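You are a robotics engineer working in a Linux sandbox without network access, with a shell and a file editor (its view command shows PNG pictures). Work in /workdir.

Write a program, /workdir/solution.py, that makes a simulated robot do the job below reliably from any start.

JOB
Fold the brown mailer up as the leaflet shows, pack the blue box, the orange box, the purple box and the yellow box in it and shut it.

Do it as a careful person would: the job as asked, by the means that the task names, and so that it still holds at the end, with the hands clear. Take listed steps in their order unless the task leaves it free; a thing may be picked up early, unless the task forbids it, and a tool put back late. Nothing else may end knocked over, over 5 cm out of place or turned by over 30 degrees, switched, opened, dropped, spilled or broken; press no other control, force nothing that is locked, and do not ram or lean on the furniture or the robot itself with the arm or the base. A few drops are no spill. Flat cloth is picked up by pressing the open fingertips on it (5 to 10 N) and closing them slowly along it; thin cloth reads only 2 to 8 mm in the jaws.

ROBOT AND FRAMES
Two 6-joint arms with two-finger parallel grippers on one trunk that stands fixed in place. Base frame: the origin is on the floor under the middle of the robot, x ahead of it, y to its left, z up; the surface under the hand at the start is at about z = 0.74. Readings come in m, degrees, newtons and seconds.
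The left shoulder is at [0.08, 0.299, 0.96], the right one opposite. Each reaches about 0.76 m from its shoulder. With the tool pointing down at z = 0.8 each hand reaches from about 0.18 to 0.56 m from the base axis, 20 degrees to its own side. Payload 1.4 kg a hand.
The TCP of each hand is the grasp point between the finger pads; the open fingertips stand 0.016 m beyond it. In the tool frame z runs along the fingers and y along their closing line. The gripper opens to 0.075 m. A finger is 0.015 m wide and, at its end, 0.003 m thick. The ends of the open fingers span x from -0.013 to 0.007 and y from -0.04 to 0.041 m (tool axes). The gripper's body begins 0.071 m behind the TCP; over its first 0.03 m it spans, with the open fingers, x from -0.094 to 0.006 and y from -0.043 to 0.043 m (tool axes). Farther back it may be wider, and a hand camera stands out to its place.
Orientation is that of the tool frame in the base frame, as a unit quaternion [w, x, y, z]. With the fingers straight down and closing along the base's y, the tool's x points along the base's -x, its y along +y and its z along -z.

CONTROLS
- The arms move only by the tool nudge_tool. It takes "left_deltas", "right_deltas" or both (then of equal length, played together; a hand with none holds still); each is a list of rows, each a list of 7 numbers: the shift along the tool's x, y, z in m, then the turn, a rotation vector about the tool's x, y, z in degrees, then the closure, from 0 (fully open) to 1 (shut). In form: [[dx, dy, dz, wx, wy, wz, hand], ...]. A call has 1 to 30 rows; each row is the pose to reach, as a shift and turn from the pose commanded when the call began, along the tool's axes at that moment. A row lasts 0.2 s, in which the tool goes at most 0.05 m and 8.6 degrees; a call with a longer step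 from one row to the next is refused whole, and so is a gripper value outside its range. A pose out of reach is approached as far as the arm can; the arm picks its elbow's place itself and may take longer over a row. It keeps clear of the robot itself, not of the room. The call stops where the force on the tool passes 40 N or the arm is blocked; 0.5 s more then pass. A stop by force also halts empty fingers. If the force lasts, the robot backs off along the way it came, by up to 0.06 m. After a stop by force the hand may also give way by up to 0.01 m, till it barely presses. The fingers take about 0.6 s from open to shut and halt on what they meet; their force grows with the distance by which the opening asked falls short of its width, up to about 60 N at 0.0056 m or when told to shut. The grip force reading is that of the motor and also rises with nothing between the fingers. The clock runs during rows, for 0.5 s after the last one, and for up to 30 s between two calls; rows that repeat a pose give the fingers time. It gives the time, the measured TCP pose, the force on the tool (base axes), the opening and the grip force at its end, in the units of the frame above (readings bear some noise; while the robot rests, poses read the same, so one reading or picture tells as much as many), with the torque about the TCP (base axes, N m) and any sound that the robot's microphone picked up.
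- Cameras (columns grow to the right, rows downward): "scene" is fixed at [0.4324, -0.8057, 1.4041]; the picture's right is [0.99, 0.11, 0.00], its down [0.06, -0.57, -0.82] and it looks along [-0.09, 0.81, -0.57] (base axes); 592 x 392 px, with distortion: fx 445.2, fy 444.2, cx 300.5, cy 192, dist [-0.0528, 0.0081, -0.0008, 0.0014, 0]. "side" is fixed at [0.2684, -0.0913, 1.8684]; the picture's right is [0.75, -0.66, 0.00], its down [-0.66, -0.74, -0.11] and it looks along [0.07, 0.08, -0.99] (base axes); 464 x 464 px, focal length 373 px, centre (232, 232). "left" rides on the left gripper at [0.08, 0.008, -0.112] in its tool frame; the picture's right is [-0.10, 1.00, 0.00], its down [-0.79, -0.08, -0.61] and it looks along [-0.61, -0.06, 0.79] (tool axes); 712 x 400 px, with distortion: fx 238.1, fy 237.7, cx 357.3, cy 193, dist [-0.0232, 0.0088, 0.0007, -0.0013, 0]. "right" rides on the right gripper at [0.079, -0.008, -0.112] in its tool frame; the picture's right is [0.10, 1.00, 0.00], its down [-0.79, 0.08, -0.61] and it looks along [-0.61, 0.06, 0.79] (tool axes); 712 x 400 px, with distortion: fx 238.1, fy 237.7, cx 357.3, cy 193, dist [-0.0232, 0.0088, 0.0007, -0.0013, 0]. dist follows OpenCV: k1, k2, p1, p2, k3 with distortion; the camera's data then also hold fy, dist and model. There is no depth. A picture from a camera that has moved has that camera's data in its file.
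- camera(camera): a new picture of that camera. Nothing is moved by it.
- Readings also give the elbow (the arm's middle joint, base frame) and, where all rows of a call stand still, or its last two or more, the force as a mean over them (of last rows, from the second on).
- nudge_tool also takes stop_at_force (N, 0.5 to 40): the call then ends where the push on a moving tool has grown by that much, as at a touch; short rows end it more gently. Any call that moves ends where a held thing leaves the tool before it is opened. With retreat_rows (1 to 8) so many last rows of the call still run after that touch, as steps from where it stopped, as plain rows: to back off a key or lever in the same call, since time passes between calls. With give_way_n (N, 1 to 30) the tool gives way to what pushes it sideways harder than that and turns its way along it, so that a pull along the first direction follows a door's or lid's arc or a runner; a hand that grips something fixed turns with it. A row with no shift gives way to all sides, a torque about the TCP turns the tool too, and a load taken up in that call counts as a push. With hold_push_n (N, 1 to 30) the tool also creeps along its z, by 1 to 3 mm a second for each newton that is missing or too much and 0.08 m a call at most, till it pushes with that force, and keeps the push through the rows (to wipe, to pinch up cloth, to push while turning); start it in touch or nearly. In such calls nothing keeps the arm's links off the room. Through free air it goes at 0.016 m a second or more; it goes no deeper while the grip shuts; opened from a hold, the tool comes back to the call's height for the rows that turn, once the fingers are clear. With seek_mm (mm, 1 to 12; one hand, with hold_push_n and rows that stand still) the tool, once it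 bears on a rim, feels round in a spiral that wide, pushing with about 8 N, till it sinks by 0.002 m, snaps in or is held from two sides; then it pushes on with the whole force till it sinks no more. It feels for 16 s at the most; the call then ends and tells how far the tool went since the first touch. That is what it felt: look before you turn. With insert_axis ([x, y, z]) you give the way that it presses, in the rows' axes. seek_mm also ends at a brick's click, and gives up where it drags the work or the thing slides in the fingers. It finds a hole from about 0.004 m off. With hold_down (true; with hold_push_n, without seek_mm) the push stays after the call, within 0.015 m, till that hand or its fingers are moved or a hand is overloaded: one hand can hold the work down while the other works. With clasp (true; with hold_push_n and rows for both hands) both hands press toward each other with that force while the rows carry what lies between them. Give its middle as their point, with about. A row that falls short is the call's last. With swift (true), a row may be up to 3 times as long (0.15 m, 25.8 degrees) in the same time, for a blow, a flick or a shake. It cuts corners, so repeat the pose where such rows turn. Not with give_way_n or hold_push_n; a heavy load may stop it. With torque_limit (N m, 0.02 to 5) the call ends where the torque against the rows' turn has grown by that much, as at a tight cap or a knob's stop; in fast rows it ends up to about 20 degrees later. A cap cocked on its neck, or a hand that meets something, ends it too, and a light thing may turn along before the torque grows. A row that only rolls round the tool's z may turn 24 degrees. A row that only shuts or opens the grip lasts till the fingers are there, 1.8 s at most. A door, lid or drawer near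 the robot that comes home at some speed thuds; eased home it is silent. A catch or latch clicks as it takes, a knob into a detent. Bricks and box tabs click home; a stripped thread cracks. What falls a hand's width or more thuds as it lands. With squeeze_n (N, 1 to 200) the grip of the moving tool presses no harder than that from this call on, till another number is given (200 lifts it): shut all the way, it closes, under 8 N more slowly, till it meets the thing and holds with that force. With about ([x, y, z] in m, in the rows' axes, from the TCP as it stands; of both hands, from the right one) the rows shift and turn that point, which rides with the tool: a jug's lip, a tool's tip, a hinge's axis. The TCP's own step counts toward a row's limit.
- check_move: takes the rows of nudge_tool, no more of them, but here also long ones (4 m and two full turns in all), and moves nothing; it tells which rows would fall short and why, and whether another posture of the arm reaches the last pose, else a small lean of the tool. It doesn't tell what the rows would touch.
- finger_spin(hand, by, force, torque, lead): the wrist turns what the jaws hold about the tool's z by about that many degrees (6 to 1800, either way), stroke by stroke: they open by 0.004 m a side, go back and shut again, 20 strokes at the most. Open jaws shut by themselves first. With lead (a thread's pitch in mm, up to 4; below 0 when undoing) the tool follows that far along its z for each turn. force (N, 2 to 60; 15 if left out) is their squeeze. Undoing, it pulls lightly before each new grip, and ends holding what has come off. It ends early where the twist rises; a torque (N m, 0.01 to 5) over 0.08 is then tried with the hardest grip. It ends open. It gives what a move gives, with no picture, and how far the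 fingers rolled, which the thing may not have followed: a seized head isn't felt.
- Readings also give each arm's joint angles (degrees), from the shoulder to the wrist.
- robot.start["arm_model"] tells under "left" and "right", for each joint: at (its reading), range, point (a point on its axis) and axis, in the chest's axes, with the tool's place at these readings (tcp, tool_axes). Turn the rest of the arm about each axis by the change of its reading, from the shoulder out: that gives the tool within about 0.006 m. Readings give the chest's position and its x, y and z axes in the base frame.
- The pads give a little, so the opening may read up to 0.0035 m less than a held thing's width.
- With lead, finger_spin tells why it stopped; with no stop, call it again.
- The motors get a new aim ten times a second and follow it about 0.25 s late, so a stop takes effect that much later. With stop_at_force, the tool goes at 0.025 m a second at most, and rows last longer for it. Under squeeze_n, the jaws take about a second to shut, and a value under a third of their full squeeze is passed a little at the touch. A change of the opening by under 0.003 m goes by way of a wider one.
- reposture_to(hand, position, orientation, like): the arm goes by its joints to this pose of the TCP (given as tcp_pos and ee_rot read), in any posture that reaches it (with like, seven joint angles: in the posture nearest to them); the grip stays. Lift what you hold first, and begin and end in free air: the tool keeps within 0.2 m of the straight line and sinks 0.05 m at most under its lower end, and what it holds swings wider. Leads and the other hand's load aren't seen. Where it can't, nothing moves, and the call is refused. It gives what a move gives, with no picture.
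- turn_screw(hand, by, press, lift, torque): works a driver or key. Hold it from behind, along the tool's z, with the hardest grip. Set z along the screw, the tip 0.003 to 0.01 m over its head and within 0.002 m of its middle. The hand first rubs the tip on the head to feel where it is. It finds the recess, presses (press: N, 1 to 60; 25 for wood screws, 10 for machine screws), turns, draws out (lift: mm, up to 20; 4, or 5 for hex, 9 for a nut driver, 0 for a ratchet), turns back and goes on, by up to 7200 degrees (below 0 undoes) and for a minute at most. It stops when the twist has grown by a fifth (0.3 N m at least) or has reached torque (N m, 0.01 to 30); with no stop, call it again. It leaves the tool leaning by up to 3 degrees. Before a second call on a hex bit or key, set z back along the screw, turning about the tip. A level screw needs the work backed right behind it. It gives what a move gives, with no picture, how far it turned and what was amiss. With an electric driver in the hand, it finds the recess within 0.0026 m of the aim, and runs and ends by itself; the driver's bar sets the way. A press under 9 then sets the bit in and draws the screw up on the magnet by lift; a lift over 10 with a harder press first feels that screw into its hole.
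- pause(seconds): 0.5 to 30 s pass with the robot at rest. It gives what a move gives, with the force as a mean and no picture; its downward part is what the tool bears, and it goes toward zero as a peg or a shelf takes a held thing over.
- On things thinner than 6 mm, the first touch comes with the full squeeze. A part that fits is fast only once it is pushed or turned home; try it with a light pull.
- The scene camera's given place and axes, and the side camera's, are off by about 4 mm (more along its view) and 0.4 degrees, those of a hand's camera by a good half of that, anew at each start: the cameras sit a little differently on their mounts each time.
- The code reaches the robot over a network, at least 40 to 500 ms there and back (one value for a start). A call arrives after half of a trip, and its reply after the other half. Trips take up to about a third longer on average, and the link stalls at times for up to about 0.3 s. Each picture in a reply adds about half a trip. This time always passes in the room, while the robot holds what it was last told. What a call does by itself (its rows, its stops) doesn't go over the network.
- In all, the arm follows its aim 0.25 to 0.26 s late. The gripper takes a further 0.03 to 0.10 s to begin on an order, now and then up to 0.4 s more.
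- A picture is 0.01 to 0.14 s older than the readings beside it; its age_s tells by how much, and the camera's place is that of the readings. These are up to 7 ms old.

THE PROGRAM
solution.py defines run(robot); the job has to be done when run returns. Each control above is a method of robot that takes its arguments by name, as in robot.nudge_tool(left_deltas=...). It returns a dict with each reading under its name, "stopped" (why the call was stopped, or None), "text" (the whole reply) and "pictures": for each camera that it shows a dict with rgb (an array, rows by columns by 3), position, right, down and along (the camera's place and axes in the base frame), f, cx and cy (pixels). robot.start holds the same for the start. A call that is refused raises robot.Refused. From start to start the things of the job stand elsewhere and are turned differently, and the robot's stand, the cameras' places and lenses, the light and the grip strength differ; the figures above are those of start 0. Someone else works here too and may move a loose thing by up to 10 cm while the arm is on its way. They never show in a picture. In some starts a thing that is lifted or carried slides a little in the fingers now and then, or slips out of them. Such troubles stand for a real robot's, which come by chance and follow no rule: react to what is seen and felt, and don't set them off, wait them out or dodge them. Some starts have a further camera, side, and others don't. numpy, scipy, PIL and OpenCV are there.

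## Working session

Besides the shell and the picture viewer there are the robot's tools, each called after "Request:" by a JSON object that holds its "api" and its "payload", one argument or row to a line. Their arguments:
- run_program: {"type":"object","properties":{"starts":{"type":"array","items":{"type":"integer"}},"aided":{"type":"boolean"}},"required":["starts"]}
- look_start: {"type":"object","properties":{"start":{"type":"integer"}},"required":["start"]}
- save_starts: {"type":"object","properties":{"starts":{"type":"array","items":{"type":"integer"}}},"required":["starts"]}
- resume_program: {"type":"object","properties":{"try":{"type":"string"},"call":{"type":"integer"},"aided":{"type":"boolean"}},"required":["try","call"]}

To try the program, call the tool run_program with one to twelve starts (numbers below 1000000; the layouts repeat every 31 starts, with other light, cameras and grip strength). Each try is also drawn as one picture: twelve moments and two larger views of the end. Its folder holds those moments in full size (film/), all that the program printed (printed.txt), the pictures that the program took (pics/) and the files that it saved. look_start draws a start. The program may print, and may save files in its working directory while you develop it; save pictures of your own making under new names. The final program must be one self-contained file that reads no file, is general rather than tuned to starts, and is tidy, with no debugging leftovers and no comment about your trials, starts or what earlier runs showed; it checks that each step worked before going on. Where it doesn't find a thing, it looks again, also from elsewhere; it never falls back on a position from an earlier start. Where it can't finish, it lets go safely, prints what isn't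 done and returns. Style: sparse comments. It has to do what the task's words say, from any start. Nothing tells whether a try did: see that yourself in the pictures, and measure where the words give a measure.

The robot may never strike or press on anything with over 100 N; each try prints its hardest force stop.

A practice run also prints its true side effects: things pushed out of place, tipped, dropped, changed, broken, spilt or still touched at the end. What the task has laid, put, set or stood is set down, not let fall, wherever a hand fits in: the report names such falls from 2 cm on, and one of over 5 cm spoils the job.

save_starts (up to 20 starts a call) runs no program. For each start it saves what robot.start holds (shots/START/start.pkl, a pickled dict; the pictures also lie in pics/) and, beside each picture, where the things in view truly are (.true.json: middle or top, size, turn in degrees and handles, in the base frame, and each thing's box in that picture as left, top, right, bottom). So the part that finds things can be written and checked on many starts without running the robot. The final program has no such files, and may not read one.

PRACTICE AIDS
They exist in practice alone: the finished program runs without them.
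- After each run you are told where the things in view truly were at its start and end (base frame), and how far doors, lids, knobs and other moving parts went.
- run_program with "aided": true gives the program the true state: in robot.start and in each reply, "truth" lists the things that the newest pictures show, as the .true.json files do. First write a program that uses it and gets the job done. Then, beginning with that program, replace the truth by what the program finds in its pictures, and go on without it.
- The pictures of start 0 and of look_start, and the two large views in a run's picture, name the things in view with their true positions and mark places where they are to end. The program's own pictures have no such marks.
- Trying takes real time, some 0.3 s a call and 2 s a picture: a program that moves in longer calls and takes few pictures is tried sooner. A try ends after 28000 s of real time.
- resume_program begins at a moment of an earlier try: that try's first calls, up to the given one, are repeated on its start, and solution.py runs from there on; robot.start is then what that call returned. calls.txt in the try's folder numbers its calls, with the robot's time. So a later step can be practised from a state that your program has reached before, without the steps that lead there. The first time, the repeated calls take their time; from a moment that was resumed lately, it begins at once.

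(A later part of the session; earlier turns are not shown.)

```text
truly, parts that move: brown mailer left front ear turns from 90 (shut) to 0 (open) degrees: -0 at the start, -78.9 to 149.6 on the way, 89.5 at the end; brown mailer right front ear turns from 90 (shut) to 0 (open) degrees: -0 at the start, -78.9 to 148 on the way, 89.5 at the end; brown mailer front wall turns from 90 (shut) to 0 (open) degrees: 0 at the start, 0 to 161.5 on the way, 89 at the end; brown mailer left wall top turns from 90 (shut) to 0 (open) degrees: 0 at the start, 0 to 99.5 on the way, 92.6 at the end; brown mailer left outer wall turns from 90 (shut) to 0 (open) degrees: -0 at the start, -0 to 90.5 on the way, 89.5 at the end; brown mailer left inner wall turns from 90 (shut) to 0 (open) degrees: 0 at the start, -3.5 to 108.3 on the way, 86.7 at the end; brown mailer right outer wall turns from 90 (shut) to 0 (open) degrees: -0 at the start, -0.1 to 90.5 on the way, 89.5 at the end; brown mailer right wall top turns from 90 (shut) to 0 (open) degrees: 0 at the start, 0 to 101.1 on the way, 93.4 at the end

start 47: the program ran to its end; ended at 1270 s after 564 calls; force stops 0; side effects: none; picture: runs/099_start47/film.png
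truly, at the start (base frame, m): brown mailer middle [0.4, -0.049, 0.741], turned -89.0 degrees; blue box middle [0.457, 0.328, 0.757], turned 102.0 degrees; brown mailer inside top [0.404, -0.049, 0.743], turned -89.0 degrees; orange box middle [0.673, 0.11, 0.754], turned -122.0 degrees; purple box middle [0.667, -0.241, 0.754], turned -167.0 degrees; yellow box middle [0.552, -0.227, 0.751], turned 33.0 degrees; brown mailer right front ear middle [0.32, -0.175, 0.741], turned to -0.0 degrees (shut 90.0, open 0.0); brown mailer right outer wall middle [0.402, -0.18, 0.741], turned to 0.0 degrees (shut 90.0, open 0.0); brown mailer right wall top middle [0.403, -0.211, 0.741], turned to 0.0 degrees (shut 90.0, open 0.0); brown mailer right inner wall middle [0.403, -0.241, 0.741], turned to 0.0 degrees (shut 90.0, open 0.0); brown mailer front wall middle [0.316, -0.05, 0.741], turned to -0.0 degrees (shut 90.0, open 0.0); brown mailer left front ear middle [0.315, 0.074, 0.741], turned to -0.0 degrees (shut 90.0, open 0.0); brown mailer right back ear middle [0.485, -0.172, 0.741], turned to 0.0 degrees (shut 90.0, open 0.0); brown mailer left inner wall middle [0.397, 0.143, 0.741], turned to 0.0 degrees (shut 90.0, open 0.0); brown mailer left wall top middle [0.397, 0.113, 0.741], turned to 0.0 degrees (shut 90.0, open 0.0); brown mailer left outer wall middle [0.398, 0.082, 0.741], turned to -0.0 degrees (shut 90.0, open 0.0)
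truly, at the end (base frame, m): brown mailer middle [0.401, 0.0, 0.741], turned -90.0 degrees; blue box middle [0.381, 0.029, 0.76], turned 90.0 degrees; brown mailer inside top [0.405, 0.0, 0.743], turned -90.0 degrees; orange box middle [0.425, 0.037, 0.757], turned -88.0 degrees; purple box middle [0.427, -0.038, 0.757], turned -91.0 degrees; brown mailer right wall top middle [0.401, -0.1, 0.796], turned to 94.3 degrees (shut 90.0, open 0.0); brown mailer left wall top middle [0.401, 0.1, 0.796], turned to 91.8 degrees (shut 90.0, open 0.0); brown mailer right outer wall middle [0.401, -0.104, 0.769], turned to 89.5 degrees (shut 90.0, open 0.0); brown mailer right lid wing middle [0.401, -0.092, 0.774], turned to 91.7 degrees (shut 90.0, open 0.0); brown mailer right inner wall middle [0.401, -0.097, 0.769], turned to 85.0 degrees (shut 90.0, open 0.0); brown mailer left outer wall middle [0.401, 0.103, 0.769], turned to 89.5 degrees (shut 90.0, open 0.0); brown mailer left lid wing middle [0.401, 0.092, 0.774], turned to 90.6 degrees (shut 90.0, open 0.0); brown mailer left inner wall middle [0.401, 0.096, 0.769], turned to 87.4 degrees (shut 90.0, open 0.0); brown mailer lid middle [0.401, 0.0, 0.794], turned to 91.0 degrees (shut 90.0, open 0.0); brown mailer front wall middle [0.344, 0.0, 0.769], turned to 89.0 degrees (shut 90.0, open 0.0); brown mailer tuck flap middle [0.347, 0.0, 0.768], turned to 88.6 degrees (shut 90.0, open 0.0)
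truly, parts that move: brown mailer right front ear turns from 90 (shut) to 0 (open) degrees: -0 at the start, -78.9 to 150.9 on the way, 89.5 at the end; brown mailer right outer wall turns from 90 (shut) to 0 (open) degrees: 0 at the start, -0.1 to 90.5 on the way, 89.5 at the end; brown mailer right wall top turns from 90 (shut) to 0 (open) degrees: 0 at the start, -0.1 to 102.7 on the way, 94.3 at the end; brown mailer right inner wall turns from 90 (shut) to 0 (open) degrees: 0 at the start, -5.6 to 103.6 on the way, 85 at the end; brown mailer front wall turns from 90 (shut) to 0 (open) degrees: -0 at the start, -0.1 to 161.5 on the way, 89 at the end; brown mailer left front ear turns from 90 (shut) to 0 (open) degrees: -0 at the start, -78.9 to 152.1 on the way, 89.5 at the end; brown mailer right back ear turns from 90 (shut) to 0 (open) degrees: 0 at the start, -78.8 to 150.2 on the way, 89.5 at the end; brown mailer left inner wall turns from 90 (shut) to 0 (open) degrees: 0 at the start, -2.3 to 106.8 on the way, 87.4 at the end

start 51: the program ran to its end; ended at 1348 s after 587 calls; force stops 0; side effects: none; picture: runs/099_start51/film.png
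truly, at the start (base frame, m): brown mailer middle [0.435, -0.082, 0.741], turned -96.0 degrees; blue box middle [0.356, 0.226, 0.757], turned -74.0 degrees; brown mailer inside top [0.439, -0.082, 0.743], turned -96.0 degrees; orange box middle [0.506, 0.41, 0.754], turned -15.0 degrees; purple box middle [0.708, -0.268, 0.754], turned 119.0 degrees; yellow box middle [0.629, -0.376, 0.751], turned 93.0 degrees; brown mailer left front ear middle [0.366, 0.051, 0.741], turned to -0.0 degrees (shut 90.0, open 0.0); brown mailer left inner wall middle [0.456, 0.109, 0.741], turned to 0.0 degrees (shut 90.0, open 0.0); brown mailer left wall top middle [0.453, 0.079, 0.741], turned to 0.0 degrees (shut 90.0, open 0.0); brown mailer left outer wall middle [0.449, 0.048, 0.741], turned to -0.0 degrees (shut 90.0, open 0.0); brown mailer front wall middle [0.352, -0.073, 0.741], turned to 0.0 degrees (shut 90.0, open 0.0); brown mailer left back ear middle [0.531, 0.033, 0.741], turned to 0.0 degrees (shut 90.0, open 0.0); brown mailer right inner wall middle [0.414, -0.273, 0.741], turned to 0.0 degrees (shut 90.0, open 0.0); brown mailer right wall top middle [0.417, -0.243, 0.741], turned to 0.0 degrees (shut 90.0, open 0.0); brown mailer right front ear middle [0.339, -0.197, 0.741], turned to -0.0 degrees (shut 90.0, open 0.0); brown mailer right outer wall middle [0.421, -0.212, 0.741], turned to -0.0 degrees (shut 90.0, open 0.0)
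truly, at the end (base frame, m): brown mailer middle [0.414, -0.004, 0.741], turned -91.0 degrees; blue box middle [0.398, 0.029, 0.76], turned -91.0 degrees; brown mailer inside top [0.418, -0.004, 0.743], turned -91.0 degrees; orange box middle [0.441, 0.037, 0.757], turned -90.0 degrees; purple box middle [0.437, -0.039, 0.757], turned 88.0 degrees; brown mailer left wall top middle [0.415, 0.096, 0.796], turned to 91.2 degrees (shut 90.0, open 0.0); brown mailer right wall top middle [0.413, -0.104, 0.796], turned to 92.9 degrees (shut 90.0, open 0.0); brown mailer left outer wall middle [0.415, 0.1, 0.769], turned to 89.5 degrees (shut 90.0, open 0.0); brown mailer right outer wall middle [0.413, -0.107, 0.769], turned to 89.5 degrees (shut 90.0, open 0.0); brown mailer left lid wing middle [0.415, 0.089, 0.774], turned to 88.9 degrees (shut 90.0, open 0.0); brown mailer left inner wall middle [0.415, 0.093, 0.769], turned to 88.1 degrees (shut 90.0, open 0.0); brown mailer right lid wing middle [0.413, -0.096, 0.774], turned to 88.9 degrees (shut 90.0, open 0.0); brown mailer right inner wall middle [0.413, -0.1, 0.769], turned to 86.4 degrees (shut 90.0, open 0.0); brown mailer lid middle [0.415, -0.004, 0.794], turned to 90.9 degrees (shut 90.0, open 0.0); brown mailer front wall middle [0.357, -0.003, 0.769], turned to 89.0 degrees (shut 90.0, open 0.0); brown mailer tuck flap middle [0.36, -0.003, 0.768], turned to 88.6 degrees (shut 90.0, open 0.0)
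truly, parts that move: brown mailer left front ear turns from 90 (shut) to 0 (open) degrees: -0 at the start, -78.9 to 151.1 on the way, 89.5 at the end; brown mailer left inner wall turns from 90 (shut) to 0 (open) degrees: 0 at the start, -4.2 to 111.3 on the way, 88.1 at the end; brown mailer left wall top turns from 90 (shut) to 0 (open) degrees: 0 at the start, 0 to 100.9 on the way, 91.2 at the end; brown mailer left outer wall turns from 90 (shut) to 0 (open) degrees: -0 at the start, -4.1 to 90.6 on the way, 89.5 at the end; brown mailer front wall turns from 90 (shut) to 0 (open) degrees: 0 at the start, 0 to 161.5 on the way, 89 at the end; brown mailer left back ear turns from 90 (shut) to 0 (open) degrees: 0 at the start, -78.6 to 152.2 on the way, 89.5 at the end; brown mailer right inner wall turns from 90 (shut) to 0 (open) degrees: 0 at the start, -3.2 to 110.1 on the way, 86.4 at the end; brown mailer right wall top turns from 90 (shut) to 0 (open) degrees: 0 at the start, 0 to 99.5 on the way, 92.9 at the end

start 54: the program ran to its end; ended at 1326 s after 575 calls; force stops 1, the hardest at 40 N; side effects: none; picture: runs/099_start54/film.png
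truly, at the start (base frame, m): brown mailer middle [0.471, 0.045, 0.741], turned -92.0 degrees; blue box middle [0.462, 0.346, 0.757], turned -92.0 degrees; brown mailer inside top [0.475, 0.044, 0.743], turned -92.0 degrees; orange box middle [0.62, 0.262, 0.754], turned 72.0 degrees; purple box middle [0.554, -0.219, 0.754], turned -12.0 degrees; yellow box middle [0.661, -0.149, 0.751], turned -161.0 degrees; brown mailer left inner wall middle [0.477, 0.237, 0.741], turned to 0.0 degrees (shut 90.0, open 0.0); brown mailer left wall top middle [0.476, 0.206, 0.741], turned to 0.0 degrees (shut 90.0, open 0.0); brown mailer left front ear middle [0.392, 0.172, 0.741], turned to -0.0 degrees (shut 90.0, open 0.0); brown mailer right inner wall middle [0.465, -0.148, 0.741], turned to 0.0 degrees (shut 90.0, open 0.0)
truly, at the end (base frame, m): brown mailer middle [0.404, -0.001, 0.741], turned -92.0 degrees; blue box middle [0.385, 0.03, 0.76], turned -92.0 degrees; brown mailer inside top [0.408, -0.001, 0.743], turned -92.0 degrees; orange box middle [0.428, 0.038, 0.757], turned 89.0 degrees; purple box middle [0.426, -0.042, 0.757], turned 88.0 degrees; brown mailer left wall top middle [0.407, 0.099, 0.796], turned to 92.3 degrees (shut 90.0, open 0.0); brown mailer right wall top middle [0.4, -0.101, 0.796], turned to 93.4 degrees (shut 90.0, open 0.0); brown mailer left outer wall middle [0.407, 0.102, 0.769], turned to 89.5 degrees (shut 90.0, open 0.0); brown mailer left lid wing middle [0.407, 0.091, 0.774], turned to 88.9 degrees (shut 90.0, open 0.0); brown mailer left inner wall middle [0.407, 0.095, 0.769], turned to 86.9 degrees (shut 90.0, open 0.0); brown mailer right outer wall middle [0.4, -0.105, 0.769], turned to 89.5 degrees (shut 90.0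, open 0.0); brown mailer right lid wing middle [0.401, -0.093, 0.774], turned to 89.5 degrees (shut 90.0, open 0.0); brown mailer right inner wall middle [0.4, -0.097, 0.769], turned to 85.8 degrees (shut 90.0, open 0.0); brown mailer lid middle [0.404, -0.001, 0.794], turned to 91.0 degrees (shut 90.0, open 0.0); brown mailer front wall middle [0.347, 0.001, 0.769], turned to 89.0 degrees (shut 90.0, open 0.0); brown mailer tuck flap middle [0.35, 0.001, 0.768], turned to 88.6 degrees (shut 90.0, open 0.0)
truly, parts that move: brown mailer left inner wall turns from 90 (shut) to 0 (open) degrees: 0 at the start, -6.1 to 107.1 on the way, 86.9 at the end; brown mailer left wall top turns from 90 (shut) to 0 (open) degrees: 0 at the start, -0.1 to 100.8 on the way, 92.3 at the end; brown mailer left front ear turns from 90 (shut) to 0 (open) degrees: -0 at the start, -78.9 to 145.4 on the way, 89.5 at the end; brown mailer right inner wall turns from 90 (shut) to 0 (open) degrees: 0 at the start, -2.1 to 107.9 on the way, 85.8 at the end; brown mailer left outer wall turns from 90 (shut) to 0 (open) degrees: -0 at the start, -1.4 to 90.5 on the way, 89.5 at the end; brown mailer left back ear turns from 90 (shut) to 0 (open) degrees: 0 at the start, -78.6 to 152.4 on the way, 89.5 at the end; brown mailer right wall top turns from 90 (shut) to 0 (open) degrees: 0 at the start, 0 to 100.4 on the way, 93.4 at the end; brown mailer right front ear turns from 90 (shut) to 0 (open) degrees: -0 at the start, -78.9 to 149.1 on the way, 89.5 at the end

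start 26: the program ran to its end; ended at 1486 s after 596 calls; force stops 0; side effects: none; picture: runs/099_start26/film.png
truly, at the start (base frame, m): brown mailer middle [0.441, -0.153, 0.741], turned -30.0 degrees; blue box middle [0.472, 0.197, 0.757], turned 60.0 degrees; brown mailer inside top [0.443, -0.149, 0.743], turned -30.0 degrees; orange box middle [0.626, 0.141, 0.754], turned -135.0 degrees; purple box middle [0.344, -0.312, 0.754], turned 113.0 degrees; yellow box middle [0.54, -0.414, 0.751], turned 24.0 degrees; brown mailer left front ear middle [0.292, -0.163, 0.741], turned to -0.0 degrees (shut 90.0, open 0.0); brown mailer front wall middle [0.4, -0.226, 0.741], turned to 0.0 degrees (shut 90.0, open 0.0); brown mailer left outer wall middle [0.327, -0.088, 0.741], turned to -0.0 degrees (shut 90.0, open 0.0); brown mailer left wall top middle [0.3, -0.073, 0.741], turned to 0.0 degrees (shut 90.0, open 0.0); brown mailer left inner wall middle [0.274, -0.058, 0.741], turned to 0.0 degrees (shut 90.0, open 0.0); brown mailer right front ear middle [0.509, -0.287, 0.741], turned to -0.0 degrees (shut 90.0, open 0.0); brown mailer left back ear middle [0.374, -0.019, 0.741], turned to 0.0 degrees (shut 90.0, open 0.0); brown mailer back wall middle [0.483, -0.08, 0.741], turned to -0.0 degrees (shut 90.0, open 0.0); brown mailer right outer wall middle [0.555, -0.218, 0.741], turned to -0.0 degrees (shut 90.0, open 0.0); brown mailer right wall top middle [0.582, -0.233, 0.741], turned to 0.0 degrees (shut 90.0, open 0.0)
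truly, at the end (base frame, m): brown mailer middle [0.405, 0.001, 0.741], turned -90.0 degrees; blue box middle [0.386, 0.028, 0.76], turned 90.0 degrees; brown mailer inside top [0.409, 0.001, 0.743], turned -90.0 degrees; orange box middle [0.43, 0.038, 0.757], turned -89.0 degrees; purple box middle [0.431, -0.039, 0.757], turned 88.0 degrees; brown mailer right wall top middle [0.405, -0.099, 0.796], turned to 93.2 degrees (shut 90.0, open 0.0); brown mailer left wall top middle [0.405, 0.101, 0.796], turned to 92.0 degrees (shut 90.0, open 0.0); brown mailer right outer wall middle [0.405, -0.103, 0.769], turned to 89.5 degrees (shut 90.0, open 0.0); brown mailer right lid wing middle [0.405, -0.092, 0.774], turned to 88.9 degrees (shut 90.0, open 0.0); brown mailer left outer wall middle [0.405, 0.104, 0.769], turned to 89.5 degrees (shut 90.0, open 0.0); brown mailer right inner wall middle [0.405, -0.096, 0.769], turned to 86.0 degrees (shut 90.0, open 0.0); brown mailer left lid wing middle [0.405, 0.093, 0.774], turned to 89.2 degrees (shut 90.0, open 0.0); brown mailer left inner wall middle [0.405, 0.097, 0.769], turned to 87.3 degrees (shut 90.0, open 0.0); brown mailer lid middle [0.406, 0.001, 0.794], turned to 91.0 degrees (shut 90.0, open 0.0); brown mailer front wall middle [0.348, 0.001, 0.769], turned to 89.0 degrees (shut 90.0, open 0.0); brown mailer tuck flap middle [0.351, 0.001, 0.768], turned to 88.6 degrees (shut 90.0, open 0.0)
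truly, parts that move: brown mailer left front ear turns from 90 (shut) to 0 (open) degrees: -0 at the start, -78.9 to 150.5 on the way, 89.5 at the end; brown mailer front wall turns from 90 (shut) to 0 (open) degrees: 0 at the start, 0 to 161.6 on the way, 89 at the end; brown mailer left outer wall turns from 90 (shut) to 0 (open) degrees: -0 at the start, -0 to 90.6 on the way, 89.5 at the end; brown mailer left wall top turns from 90 (shut) to 0 (open) degrees: 0 at the start, 0 to 98.4 on the way, 92 at the end; brown mailer left inner wall turns from 90 (shut) to 0 (open) degrees: 0 at the start, -1.4 to 103.5 on the way, 87.3 at the end; brown mailer right front ear turns from 90 (shut) to 0 (open) degrees: -0 at the start, -78.9 to 146 on the way, 89.5 at the end; brown mailer left back ear turns from 90 (shut) to 0 (open) degrees: 0 at the start, -78.8 to 149.3 on the way, 89.5 at the end; brown mailer back wall turns from 90 (shut) to 0 (open) degrees: -0 at the start, -0 to 162.5 on the way, 91.4 at the end

start 27: the program ran to its end; ended at 1455 s after 630 calls; force stops 0; side effects: none; picture: runs/099_start27/film.png
truly, at the start (base frame, m): brown mailer middle [0.418, 0.102, 0.741], turned -89.0 degrees; blue box middle [0.583, 0.314, 0.757], turned 171.0 degrees; brown mailer inside top [0.422, 0.102, 0.743], turned -89.0 degrees; orange box middle [0.402, 0.42, 0.754], turned -93.0 degrees; purple box middle [0.579, -0.158, 0.754], turned -143.0 degrees; yellow box middle [0.417, -0.221, 0.751], turned -18.0 degrees; brown mailer right front ear middle [0.337, -0.024, 0.741], turned to -0.0 degrees (shut 90.0, open 0.0); brown mailer right wall top middle [0.42, -0.06, 0.741], turned to 0.0 degrees (shut 90.0, open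 0.0); brown mailer right outer wall middle [0.42, -0.029, 0.741], turned to -0.0 degrees (shut 90.0, open 0.0); brown mailer right inner wall middle [0.42, -0.09, 0.741], turned to 0.0 degrees (shut 90.0, open 0.0); brown mailer front wall middle [0.334, 0.101, 0.741], turned to 0.0 degrees (shut 90.0, open 0.0); brown mailer right back ear middle [0.502, -0.022, 0.741], turned to 0.0 degrees (shut 90.0, open 0.0); brown mailer back wall middle [0.502, 0.103, 0.741], turned to -0.0 degrees (shut 90.0, open 0.0); brown mailer left front ear middle [0.334, 0.226, 0.741], turned to -0.0 degrees (shut 90.0, open 0.0); brown mailer right lid wing middle [0.587, -0.008, 0.741], turned to 0.0 degrees (shut 90.0, open 0.0); brown mailer left inner wall middle [0.416, 0.294, 0.741], turned to 0.0 degrees (shut 90.0, open 0.0)
truly, at the end (base frame, m): brown mailer middle [0.401, 0.001, 0.741], turned -90.0 degrees; blue box middle [0.38, 0.032, 0.76], turned 90.0 degrees; brown mailer inside top [0.405, 0.001, 0.743], turned -90.0 degrees; orange box middle [0.426, 0.037, 0.757], turned -89.0 degrees; purple box middle [0.428, -0.037, 0.757], turned -91.0 degrees; brown mailer right wall top middle [0.401, -0.099, 0.796], turned to 93.0 degrees (shut 90.0, open 0.0); brown mailer left wall top middle [0.402, 0.101, 0.796], turned to 91.8 degrees (shut 90.0, open 0.0); brown mailer right outer wall middle [0.401, -0.102, 0.769], turned to 89.5 degrees (shut 90.0, open 0.0); brown mailer right lid wing middle [0.401, -0.091, 0.774], turned to 89.0 degrees (shut 90.0, open 0.0); brown mailer right inner wall middle [0.401, -0.095, 0.769], turned to 86.2 degrees (shut 90.0, open 0.0); brown mailer left outer wall middle [0.402, 0.105, 0.769], turned to 89.5 degrees (shut 90.0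, open 0.0); brown mailer left lid wing middle [0.402, 0.093, 0.774], turned to 88.9 degrees (shut 90.0, open 0.0); brown mailer left inner wall middle [0.402, 0.097, 0.769], turned to 87.5 degrees (shut 90.0, open 0.0); brown mailer lid middle [0.402, 0.001, 0.794], turned to 91.0 degrees (shut 90.0, open 0.0); brown mailer front wall middle [0.344, 0.001, 0.769], turned to 89.0 degrees (shut 90.0, open 0.0); brown mailer tuck flap middle [0.347, 0.001, 0.768], turned to 88.6 degrees (shut 90.0, open 0.0)
truly, parts that move: brown mailer right front ear turns from 90 (shut) to 0 (open) degrees: -0 at the start, -78.9 to 149.4 on the way, 89.5 at the end; brown mailer right wall top turns from 90 (shut) to 0 (open) degrees: 0 at the start, 0 to 99.2 on the way, 93 at the end; brown mailer right outer wall turns from 90 (shut) to 0 (open) degrees: -0 at the start, -1.4 to 90.5 on the way, 89.5 at the end; brown mailer right inner wall turns from 90 (shut) to 0 (open) degrees: 0 at the start, -3.3 to 102.8 on the way, 86.2 at the end; brown mailer front wall turns from 90 (shut) to 0 (open) degrees: 0 at the start, 0 to 161.6 on the way, 89 at the end; brown mailer right back ear turns from 90 (shut) to 0 (open) degrees: 0 at the start, -78.8 to 150.5 on the way, 89.5 at the end; brown mailer back wall turns from 90 (shut) to 0 (open) degrees: -0 at the start, -0.1 to 162.7 on the way, 91.4 at the end; brown mailer left front ear turns from 90 (shut) to 0 (open) degrees: -0 at the start, -78.9 to 154.6 on the way, 89.5 at the end

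start 59: the program ran to its end; ended at 1381 s after 621 calls; force stops 0; side effects: none; picture: runs/099_start59/film.png
truly, at the start (base frame, m): brown mailer middle [0.378, -0.059, 0.741], turned 149.0 degrees; blue box middle [0.323, 0.246, 0.757], turned -15.0 degrees; brown mailer inside top [0.376, -0.062, 0.743], turned 149.0 degrees; orange box middle [0.459, 0.124, 0.754], turned 152.0 degrees; purple box middle [0.545, -0.36, 0.754], turned 120.0 degrees; yellow box middle [0.244, -0.381, 0.751], turned -63.0 degrees; brown mailer right front ear middle [0.313, 0.077, 0.741], turned to -0.0 degrees (shut 90.0, open 0.0); brown mailer right wall top middle [0.239, 0.025, 0.741], turned to 0.0 degrees (shut 90.0, open 0.0); brown mailer right inner wall middle [0.213, 0.04, 0.741], turned to 0.0 degrees (shut 90.0, open 0.0); brown mailer right outer wall middle [0.265, 0.009, 0.741], turned to -0.0 degrees (shut 90.0, open 0.0); brown mailer lid middle [0.292, -0.201, 0.741], turned to -0.0 degrees (shut 90.0, open 0.0); brown mailer right back ear middle [0.228, -0.065, 0.741], turned to 0.0 degrees (shut 90.0, open 0.0); brown mailer back wall middle [0.335, -0.131, 0.741], turned to -0.0 degrees (shut 90.0, open 0.0); brown mailer right lid wing middle [0.196, -0.145, 0.741], turned to 0.0 degrees (shut 90.0, open 0.0); brown mailer front wall middle [0.421, 0.013, 0.741], turned to 0.0 degrees (shut 90.0, open 0.0); brown mailer tuck flap middle [0.252, -0.269, 0.741], turned to -0.0 degrees (shut 90.0, open 0.0)
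truly, at the end (base frame, m): brown mailer middle [0.402, 0.003, 0.741], turned -92.0 degrees; blue box middle [0.383, 0.035, 0.76], turned -92.0 degrees; brown mailer inside top [0.406, 0.003, 0.743], turned -92.0 degrees; orange box middle [0.429, 0.038, 0.757], turned 90.0 degrees; purple box middle [0.425, -0.037, 0.757], turned 88.0 degrees; brown mailer right wall top middle [0.398, -0.097, 0.796], turned to 93.0 degrees (shut 90.0, open 0.0); brown mailer left wall top middle [0.406, 0.103, 0.796], turned to 94.1 degrees (shut 90.0, open 0.0); brown mailer right outer wall middle [0.398, -0.1, 0.769], turned to 89.5 degrees (shut 90.0, open 0.0); brown mailer left outer wall middle [0.406, 0.106, 0.769], turned to 89.5 degrees (shut 90.0, open 0.0); brown mailer right lid wing middle [0.399, -0.089, 0.774], turned to 89.7 degrees (shut 90.0, open 0.0); brown mailer left lid wing middle [0.406, 0.095, 0.774], turned to 88.9 degrees (shut 90.0, open 0.0); brown mailer right inner wall middle [0.398, -0.093, 0.769], turned to 86.3 degrees (shut 90.0, open 0.0); brown mailer left inner wall middle [0.406, 0.099, 0.769], turned to 85.1 degrees (shut 90.0, open 0.0); brown mailer lid middle [0.402, 0.003, 0.794], turned to 91.0 degrees (shut 90.0, open 0.0); brown mailer front wall middle [0.345, 0.005, 0.769], turned to 89.0 degrees (shut 90.0, open 0.0); brown mailer tuck flap middle [0.348, 0.005, 0.768], turned to 88.6 degrees (shut 90.0, open 0.0)
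truly, parts that move: brown mailer right front ear turns from 90 (shut) to 0 (open) degrees: -0 at the start, -78.8 to 150.9 on the way, 89.5 at the end; brown mailer right wall top turns from 90 (shut) to 0 (open) degrees: 0 at the start, 0 to 99.8 on the way, 93 at the end; brown mailer right inner wall turns from 90 (shut) to 0 (open) degrees: 0 at the start, -5.8 to 110.4 on the way, 86.3 at the end; brown mailer right outer wall turns from 90 (shut) to 0 (open) degrees: -0 at the start, -0.6 to 90.6 on the way, 89.5 at the end; brown mailer lid turns from 90 (shut) to 0 (open) degrees: -0 at the start, -48.7 to 91.1 on the way, 91 at the end; brown mailer right back ear turns from 90 (shut) to 0 (open) degrees: 0 at the start, -78.8 to 149.9 on the way, 89.5 at the end; brown mailer back wall turns from 90 (shut) to 0 (open) degrees: -0 at the start, -0.1 to 162.6 on the way, 91.4 at the end; brown mailer right lid wing turns from 90 (shut) to 0 (open) degrees: 0 at the start, -0.1 to 165.2 on the way, 89.7 at the end

start 29: the program ran to its end; ended at 270 s after 167 calls; force stops 0; side effects: none; picture: runs/099_start29/film.png
truly, at the start (base frame, m): brown mailer middle [0.444, 0.013, 0.741], turned -62.0 degrees; blue box middle [0.429, 0.294, 0.757], turned 45.0 degrees; brown mailer inside top [0.447, 0.015, 0.743], turned -62.0 degrees; orange box middle [0.57, 0.333, 0.754], turned 86.0 degrees; purple box middle [0.457, -0.353, 0.754], turned 55.0 degrees; yellow box middle [0.531, -0.267, 0.751], turned -31.0 degrees; brown mailer left front ear middle [0.313, 0.085, 0.741], turned to -0.0 degrees (shut 90.0, open 0.0); brown mailer left inner wall middle [0.355, 0.183, 0.741], turned to 0.0 degrees (shut 90.0, open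 0.0); brown mailer left wall top middle [0.369, 0.157, 0.741], turned to 0.0 degrees (shut 90.0, open 0.0); brown mailer left outer wall middle [0.383, 0.129, 0.741], turned to -0.0 degrees (shut 90.0, open 0.0); brown mailer front wall middle [0.369, -0.026, 0.741], turned to 0.0 degrees (shut 90.0, open 0.0); brown mailer left back ear middle [0.459, 0.162, 0.741], turned to 0.0 degrees (shut 90.0, open 0.0); brown mailer back wall middle [0.518, 0.052, 0.741], turned to -0.0 degrees (shut 90.0, open 0.0); brown mailer left lid wing middle [0.54, 0.19, 0.741], turned to 0.0 degrees (shut 90.0, open 0.0); brown mailer right front ear middle [0.428, -0.136, 0.741], turned to -0.0 degrees (shut 90.0, open 0.0); brown mailer right outer wall middle [0.504, -0.103, 0.741], turned to -0.0 degrees (shut 90.0, open 0.0)
truly, at the end (base frame, m): brown mailer middle [0.444, 0.013, 0.741], turned -62.0 degrees; blue box middle [0.487, 0.443, 0.757], turned 179.0 degrees; brown mailer inside top [0.447, 0.015, 0.743], turned -62.0 degrees; orange box middle [0.368, 0.443, 0.754], turned -180.0 degrees; purple box middle [0.358, -0.454, 0.754], turned -1.0 degrees; yellow box middle [0.531, -0.267, 0.751], turned -31.0 degrees; brown mailer right inner wall middle [0.533, -0.157, 0.741], turned to 0.0 degrees (shut 90.0, open 0.0); brown mailer right wall top middle [0.519, -0.13, 0.741], turned to 0.0 degrees (shut 90.0, open 0.0); brown mailer right front ear middle [0.428, -0.136, 0.741], turned to -0.0 degrees (shut 90.0, open 0.0); brown mailer right outer wall middle [0.504, -0.103, 0.741], turned to -0.0 degrees (shut 90.0, open 0.0); brown mailer left inner wall middle [0.355, 0.183, 0.741], turned to 0.0 degrees (shut 90.0, open 0.0); brown mailer left wall top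 middle [0.369, 0.157, 0.741], turned to 0.0 degrees (shut 90.0, open 0.0); brown mailer right back ear middle [0.575, -0.059, 0.741], turned to 0.0 degrees (shut 90.0, open 0.0); brown mailer left back ear middle [0.459, 0.162, 0.741], turned to 0.0 degrees (shut 90.0, open 0.0); brown mailer left outer wall middle [0.383, 0.129, 0.741], turned to -0.0 degrees (shut 90.0, open 0.0); brown mailer left lid wing middle [0.54, 0.19, 0.741], turned to 0.0 degrees (shut 90.0, open 0.0)
truly, parts that move: brown mailer left front ear turns from 90 (shut) to 0 (open) degrees: -0 at the start, -0 to -0 on the way, -0 at the end; brown mailer left inner wall turns from 90 (shut) to 0 (open) degrees: 0 at the start, 0 to 0 on the way, 0 at the end; brown mailer left wall top turns from 90 (shut) to 0 (open) degrees: 0 at the start, 0 to 0 on the way, 0 at the end; brown mailer left outer wall turns from 90 (shut) to 0 (open) degrees: -0 at the start, -0 to -0 on the way, -0 at the end; brown mailer front wall turns from 90 (shut) to 0 (open) degrees: 0 at the start, 0 to 0 on the way, 0 at the end; brown mailer left back ear turns from 90 (shut) to 0 (open) degrees: 0 at the start, 0 to 0 on the way, 0 at the end; brown mailer back wall turns from 90 (shut) to 0 (open) degrees: -0 at the start, -0 to -0 on the way, -0 at the end; brown mailer left lid wing turns from 90 (shut) to 0 (open) degrees: 0 at the start, 0 to 0 on the way, 0 at the end

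start 61: the program ran to its end; ended at 1374 s after 609 calls; force stops 0; side effects: none; picture: runs/099_start61/film.png
truly, at the start (base frame, m): brown mailer middle [0.451, 0.077, 0.741], turned 94.0 degrees; blue box middle [0.452, 0.384, 0.757], turned -136.0 degrees; brown mailer inside top [0.447, 0.076, 0.743], turned 94.0 degrees; orange box middle [0.295, 0.353, 0.754], turned -57.0 degrees; purple box middle [0.413, -0.301, 0.754], turned -93.0 degrees; yellow box middle [0.273, -0.14, 0.751], turned -2.0 degrees; brown mailer left lid wing middle [0.291, -0.047, 0.741], turned to 0.0 degrees (shut 90.0, open 0.0); brown mailer left back ear middle [0.377, -0.053, 0.741], turned to 0.0 degrees (shut 90.0, open 0.0); brown mailer left wall top middle [0.462, -0.085, 0.741], turned to 0.0 degrees (shut 90.0, open 0.0); brown mailer left outer wall middle [0.46, -0.054, 0.741], turned to -0.0 degrees (shut 90.0, open 0.0); brown mailer left inner wall middle [0.464, -0.115, 0.741], turned to 0.0 degrees (shut 90.0, open 0.0); brown mailer lid middle [0.285, 0.065, 0.741], turned to -0.0 degrees (shut 90.0, open 0.0); brown mailer right lid wing middle [0.276, 0.177, 0.741], turned to 0.0 degrees (shut 90.0, open 0.0); brown mailer back wall middle [0.367, 0.071, 0.741], turned to -0.0 degrees (shut 90.0, open 0.0); brown mailer right back ear middle [0.36, 0.195, 0.741], turned to 0.0 degrees (shut 90.0, open 0.0); brown mailer tuck flap middle [0.206, 0.06, 0.741], turned to -0.0 degrees (shut 90.0, open 0.0)
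truly, at the end (base frame, m): brown mailer middle [0.406, 0.001, 0.741], turned -91.0 degrees; blue box middle [0.387, 0.032, 0.76], turned 89.0 degrees; brown mailer inside top [0.41, 0.0, 0.743], turned -91.0 degrees; orange box middle [0.432, 0.036, 0.757], turned -90.0 degrees; purple box middle [0.433, -0.038, 0.757], turned -92.0 degrees; brown mailer left wall top middle [0.408, 0.101, 0.796], turned to 93.0 degrees (shut 90.0, open 0.0); brown mailer right wall top middle [0.404, -0.1, 0.796], turned to 94.9 degrees (shut 90.0, open 0.0); brown mailer left outer wall middle [0.408, 0.104, 0.769], turned to 89.5 degrees (shut 90.0, open 0.0); brown mailer right outer wall middle [0.404, -0.103, 0.769], turned to 89.6 degrees (shut 90.0, open 0.0); brown mailer left lid wing middle [0.407, 0.093, 0.774], turned to 89.8 degrees (shut 90.0, open 0.0); brown mailer left inner wall middle [0.407, 0.097, 0.769], turned to 86.3 degrees (shut 90.0, open 0.0); brown mailer right lid wing middle [0.404, -0.092, 0.774], turned to 88.5 degrees (shut 90.0, open 0.0); brown mailer right inner wall middle [0.404, -0.096, 0.769], turned to 85.3 degrees (shut 90.0, open 0.0); brown mailer lid middle [0.406, 0.001, 0.794], turned to 91.0 degrees (shut 90.0, open 0.0); brown mailer front wall middle [0.349, 0.001, 0.769], turned to 89.0 degrees (shut 90.0, open 0.0); brown mailer tuck flap middle [0.352, 0.001, 0.768], turned to 88.6 degrees (shut 90.0, open 0.0)
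truly, parts that move: brown mailer left lid wing turns from 90 (shut) to 0 (open) degrees: 0 at the start, 0 to 164.9 on the way, 89.8 at the end; brown mailer left back ear turns from 90 (shut) to 0 (open) degrees: 0 at the start, -78.8 to 148.8 on the way, 89.5 at the end; brown mailer left wall top turns from 90 (shut) to 0 (open) degrees: 0 at the start, 0 to 101.8 on the way, 93 at the end; brown mailer left outer wall turns from 90 (shut) to 0 (open) degrees: -0 at the start, -0.1 to 90.6 on the way, 89.5 at the end; brown mailer left inner wall turns from 90 (shut) to 0 (open) degrees: 0 at the start, -3.5 to 101.9 on the way, 86.3 at the end; brown mailer lid turns from 90 (shut) to 0 (open) degrees: -0 at the start, -49 to 91.1 on the way, 91 at the end; brown mailer right lid wing turns from 90 (shut) to 0 (open) degrees: 0 at the start, -0.1 to 164.2 on the way, 88.5 at the end; brown mailer back wall turns from 90 (shut) to 0 (open) degrees: -0 at the start, -0.1 to 162.6 on the way, 91.4 at the end

start 42: the program ran to its end; ended at 1489 s after 564 calls; force stops 0; side effects: none; picture: runs/099_start42/film.png
truly, at the start (base frame, m): brown mailer middle [0.394, 0.121, 0.741], turned -103.0 degrees; blue box middle [0.316, 0.445, 0.757], turned -170.0 degrees; brown mailer inside top [0.398, 0.12, 0.743], turned -103.0 degrees; orange box middle [0.612, 0.312, 0.754], turned -84.0 degrees; purple box middle [0.423, -0.171, 0.754], turned -92.0 degrees; yellow box middle [0.357, -0.213, 0.751], turned 115.0 degrees; brown mailer left front ear middle [0.341, 0.26, 0.741], turned to -0.0 degrees (shut 90.0, open 0.0); brown mailer right inner wall middle [0.353, -0.067, 0.741], turned to 0.0 degrees (shut 90.0, open 0.0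); brown mailer right front ear middle [0.286, 0.017, 0.741], turned to -0.0 degrees (shut 90.0, open 0.0); brown mailer right wall top middle [0.359, -0.037, 0.741], turned to 0.0 degrees (shut 90.0, open 0.0); brown mailer front wall middle [0.313, 0.139, 0.741], turned to 0.0 degrees (shut 90.0, open 0.0); brown mailer right outer wall middle [0.366, -0.007, 0.741], turned to -0.0 degrees (shut 90.0, open 0.0); brown mailer left outer wall middle [0.423, 0.249, 0.741], turned to -0.0 degrees (shut 90.0, open 0.0); brown mailer left wall top middle [0.43, 0.279, 0.741], turned to 0.0 degrees (shut 90.0, open 0.0); brown mailer left inner wall middle [0.436, 0.308, 0.741], turned to 0.0 degrees (shut 90.0, open 0.0); brown mailer right back ear middle [0.448, -0.019, 0.741], turned to 0.0 degrees (shut 90.0, open 0.0)
truly, at the end (base frame, m): brown mailer middle [0.407, 0.002, 0.741], turned -90.0 degrees; blue box middle [0.385, 0.034, 0.76], turned 89.0 degrees; brown mailer inside top [0.411, 0.002, 0.743], turned -90.0 degrees; orange box middle [0.432, 0.035, 0.757], turned -87.0 degrees; purple box middle [0.431, -0.036, 0.757], turned -92.0 degrees; yellow box middle [0.386, -0.053, 0.754], turned 90.0 degrees; brown mailer right wall top middle [0.407, -0.098, 0.796], turned to 92.8 degrees (shut 90.0, open 0.0); brown mailer left wall top middle [0.408, 0.102, 0.796], turned to 91.7 degrees (shut 90.0, open 0.0); brown mailer left outer wall middle [0.408, 0.105, 0.769], turned to 89.5 degrees (shut 90.0, open 0.0); brown mailer right outer wall middle [0.407, -0.102, 0.769], turned to 89.5 degrees (shut 90.0, open 0.0); brown mailer left lid wing middle [0.408, 0.094, 0.774], turned to 88.9 degrees (shut 90.0, open 0.0); brown mailer right lid wing middle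 [0.407, -0.09, 0.774], turned to 90.1 degrees (shut 90.0, open 0.0); brown mailer left inner wall middle [0.408, 0.098, 0.769], turned to 87.6 degrees (shut 90.0, open 0.0); brown mailer right inner wall middle [0.407, -0.095, 0.769], turned to 86.4 degrees (shut 90.0, open 0.0); brown mailer lid middle [0.408, 0.002, 0.794], turned to 91.0 degrees (shut 90.0, open 0.0); brown mailer front wall middle [0.35, 0.002, 0.769], turned to 89.0 degrees (shut 90.0, open 0.0)
truly, parts that move: brown mailer left front ear turns from 90 (shut) to 0 (open) degrees: -0 at the start, -78.8 to 148.4 on the way, 89.5 at the end; brown mailer right inner wall turns from 90 (shut) to 0 (open) degrees: 0 at the start, -2.7 to 109.9 on the way, 86.4 at the end; brown mailer right front ear turns from 90 (shut) to 0 (open) degrees: -0 at the start, -78.8 to 148.4 on the way, 89.5 at the end; brown mailer right wall top turns from 90 (shut) to 0 (open) degrees: 0 at the start, 0 to 99.4 on the way, 92.8 at the end; brown mailer front wall turns from 90 (shut) to 0 (open) degrees: 0 at the start, 0 to 161.5 on the way, 89 at the end; brown mailer right outer wall turns from 90 (shut) to 0 (open) degrees: -0 at the start, -0.1 to 90.6 on the way, 89.5 at the end; brown mailer left outer wall turns from 90 (shut) to 0 (open) degrees: -0 at the start, -0.1 to 90.6 on the way, 89.5 at the end; brown mailer left wall top turns from 90 (shut) to 0 (open) degrees: 0 at the start, 0 to 99.1 on the way, 91.7 at the end
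```

```bash
cd /workdir && ./an | cut -c1-420; ./all 1 110 | tr '\n' ' ' | sed 's/###/\n/g'; grep -h press_side runs/099*/dev.txt | cut -d' ' -f3- | tr '\n' ';'
```

```text
start26 drag×3 carry×2 | [-374 244 16 ]1 [40 26 16]-2 [-27 -19 19]0 [ 55 -19 13]0
start27 let_go×1 search×1 drag×3 carry×2 | [-36 25 16]1 [38 26 16]-1 [-32 -21 19]0 [ 55 -22 13]-1 61 let_go the blue box could not be gripped
start29 let_go×5 |  87 let_go the yellow box could not be gripped 107 let_go the yellow box could not be gripped 127 let_go the yellow box could not be gripped 147 let_go the yellow box could not be gripped 167 let_go the yellow box could not be gripped EXC Failed('the yellow box could not be set aside') [('body', 1962), ('make_room', 1576)]
start35 drag×1 break_walls×2 carry×3 let_go×7 fold_back×4 |  206 let_go a pose was out of reach 218 let_go a pose was out of reach 230 let_go a pose was out of reach 241 let_go a pose was out of reach 252 let_go a pose was out of reach 263 let_go a pose was out of reach 274 let_go a pose was out of reach EXC Failed('the crease back does not stay folded') [('body', 1962), ('raise_walls', 1679), ('insist', 1660)]
      205 left hand out of reach, approached as far as the arm can: row 1 (row 1: the arm would meet the robot's body; short by 0.01
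      217 left hand out of reach, approached as far as the arm can: row 1 (row 1: the arm would meet the robot's body; short by 0.01
      229 left hand out of reach, approached as far as the arm can: row 1 (row 1: the arm would meet the robot's body; short by 0.01
      240 right hand out of reach, approached as far as the arm can: row 9 (row 9: the arm would meet the robot's body; short by 0.01
      251 right hand out of reach, approached as far as the arm can: row 9 (row 9: the arm would meet the robot's body; short by 0.01
      262 right hand out of reach, approached as far as the arm can: row 9 (row 9: the arm would meet the robot's body; short by 0.01
      273 right hand out of reach, approached as far as the arm can: row 9 (row 9: the arm would meet the robot's body; short by 0.01
start38 drag×3 carry×2 | [-367 197 16 ]2 [403 194 16 ]-1 [-335 -162 19 ]0 [ 509 -242 13 ]0
start42 drag×2 carry×2 | [-347 188 16 ]3 [386 237 16 ]-1 [-33 -22 19]-1 [ 54 -22 13]0
start45 search×1 drag×1 carry×2 | [-398 236 16 ]0 [366 246 16 ]-2 [-367 -186 19 ]0 [ 574 -20 13 ]-1
start47 drag×1 carry×2 | [-364 234 16 ]2 [375 267 16 ]0 [-297 -195 19 ]1 [ 504 -201 13 ]-1
start51 drag×1 carry×2 roll_side×3 | [-41 266 16 ]1 [356 236 16 ]-1 [-317 -176 19 ]0 [ 544 -211 13 ]0 330 roll_side -1 M(4 8 -1) clicks 0 li64 lo52 lt54
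start54 drag×2 carry×2 let_go×1 | [-398 226 16 ]1 [402 234 16 ]0 [-313 -201 19 ]0 [ 498 -213 13 ]0 339 roll_side -1 M(2 2 -1) clicks 0 F90 lfe90 li103 lo90 lt78 340 let_go stopped in row 13 (left hand): the force on the tool passed its limit
      339 stopped in row 13 (left hand): the force on the tool passed 
start59 drag×4 carry×3 | [-359 258 16 ]2 [391 254 16 ]0 [-313 -201 19 ]0 [ 547 -181 13 ]0
start61 drag×4 carry×2 | [-365 264 16 ]1 [385 277 16 ]-1 [-317 -196 19 ]0 [ 503 -191 13 ]0

 runs/099_start26 587 seat_lid -1 M(-1 -1 0) |595#130 0.87 T-16 
 runs/099_start27 619 seat_lid -1 M(-3 -1 1) |629#142 0.83 T-14 
 runs/099_start29 EXC Failed('the yellow box could not be set aside') [('body', 1962), ('make_room', 1576)] 
 runs/099_start35 EXC Failed('the crease back does not stay folded') [('body', 1962), ('raise_walls', 1679), ('insist', 1660)] 
 runs/099_start38 584 seat_lid -1 M(4 3 0) |592#129 0.83 T-15 li+5 rt-6 ri+6 
 runs/099_start42 555 seat_lid -1 M(-2 5 0) |563#124 0.84 T-14 
 runs/099_start45 551 seat_lid -1 M(1 2 0) |561#125 0.79 T-16 
 runs/099_start47 553 seat_lid -1 M(-1 -3 1) ri85 rt95 |563#121 0.76 T-16 rt-5 ri+5 
 runs/099_start51 578 seat_lid -1 M(4 5 -1) |586#125 0.84 T-16 
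 runs/099_start54 566 seat_lid -1 M(3 2 -1) |574#125 0.78 T-16 
 runs/099_start59 612 seat_lid -1 M(0 -2 0) |620#137 0.83 T-17 lt-5 li+5 
 runs/099_start61 600 seat_lid -1 M(1 2 0) |608#133 0.82 T-17 rt-5 11:17:24 -1 M(-2 0 0) clicks 2 lbe90 li87 lt92;1 M(-1 0 0) clicks 2 ri86 rt93;-1 M(-4 0 1) clicks 2 li87 lt92;1 M(-3 1 0) clicks 2 ri86 rt93;-1 M(3 3 -1) clicks 2 li85 lt94;1 M(3 3 -1) clicks 2 ri85 rt94;-1 M(-4 5 0) clicks 2 li87 lt92;1 M(-3 5 1) clicks 2 ri86 rt93;-1 M(0 1 0) clicks 2 li86 lt93;1 M(1 1 0) clicks 2 ri86 rt93;-1 M(-2 -3 0) clicks 2 lbe90 li87 lt92;1 M(-1 -3 0) clicks 2 rbe90 ri87 rt92;-1 M(2 7 0) clicks 2 li88 lt92;1 M(3 6 0) clicks 2 ri86 rt93;-1 M(2 2 -1) clicks 2 li87 lt93;1 M(2 2 -1) clicks 2 ri87 rt92;-1 M(0 -2 0) clicks 2 li85 lt94;1 M(-1 -3 0) clicks 2 ri86 rt93;-1 M(2 2 0) clicks 2 li86 lt93;1 M(2 2 0) clicks 2 ri86 rt93;
```

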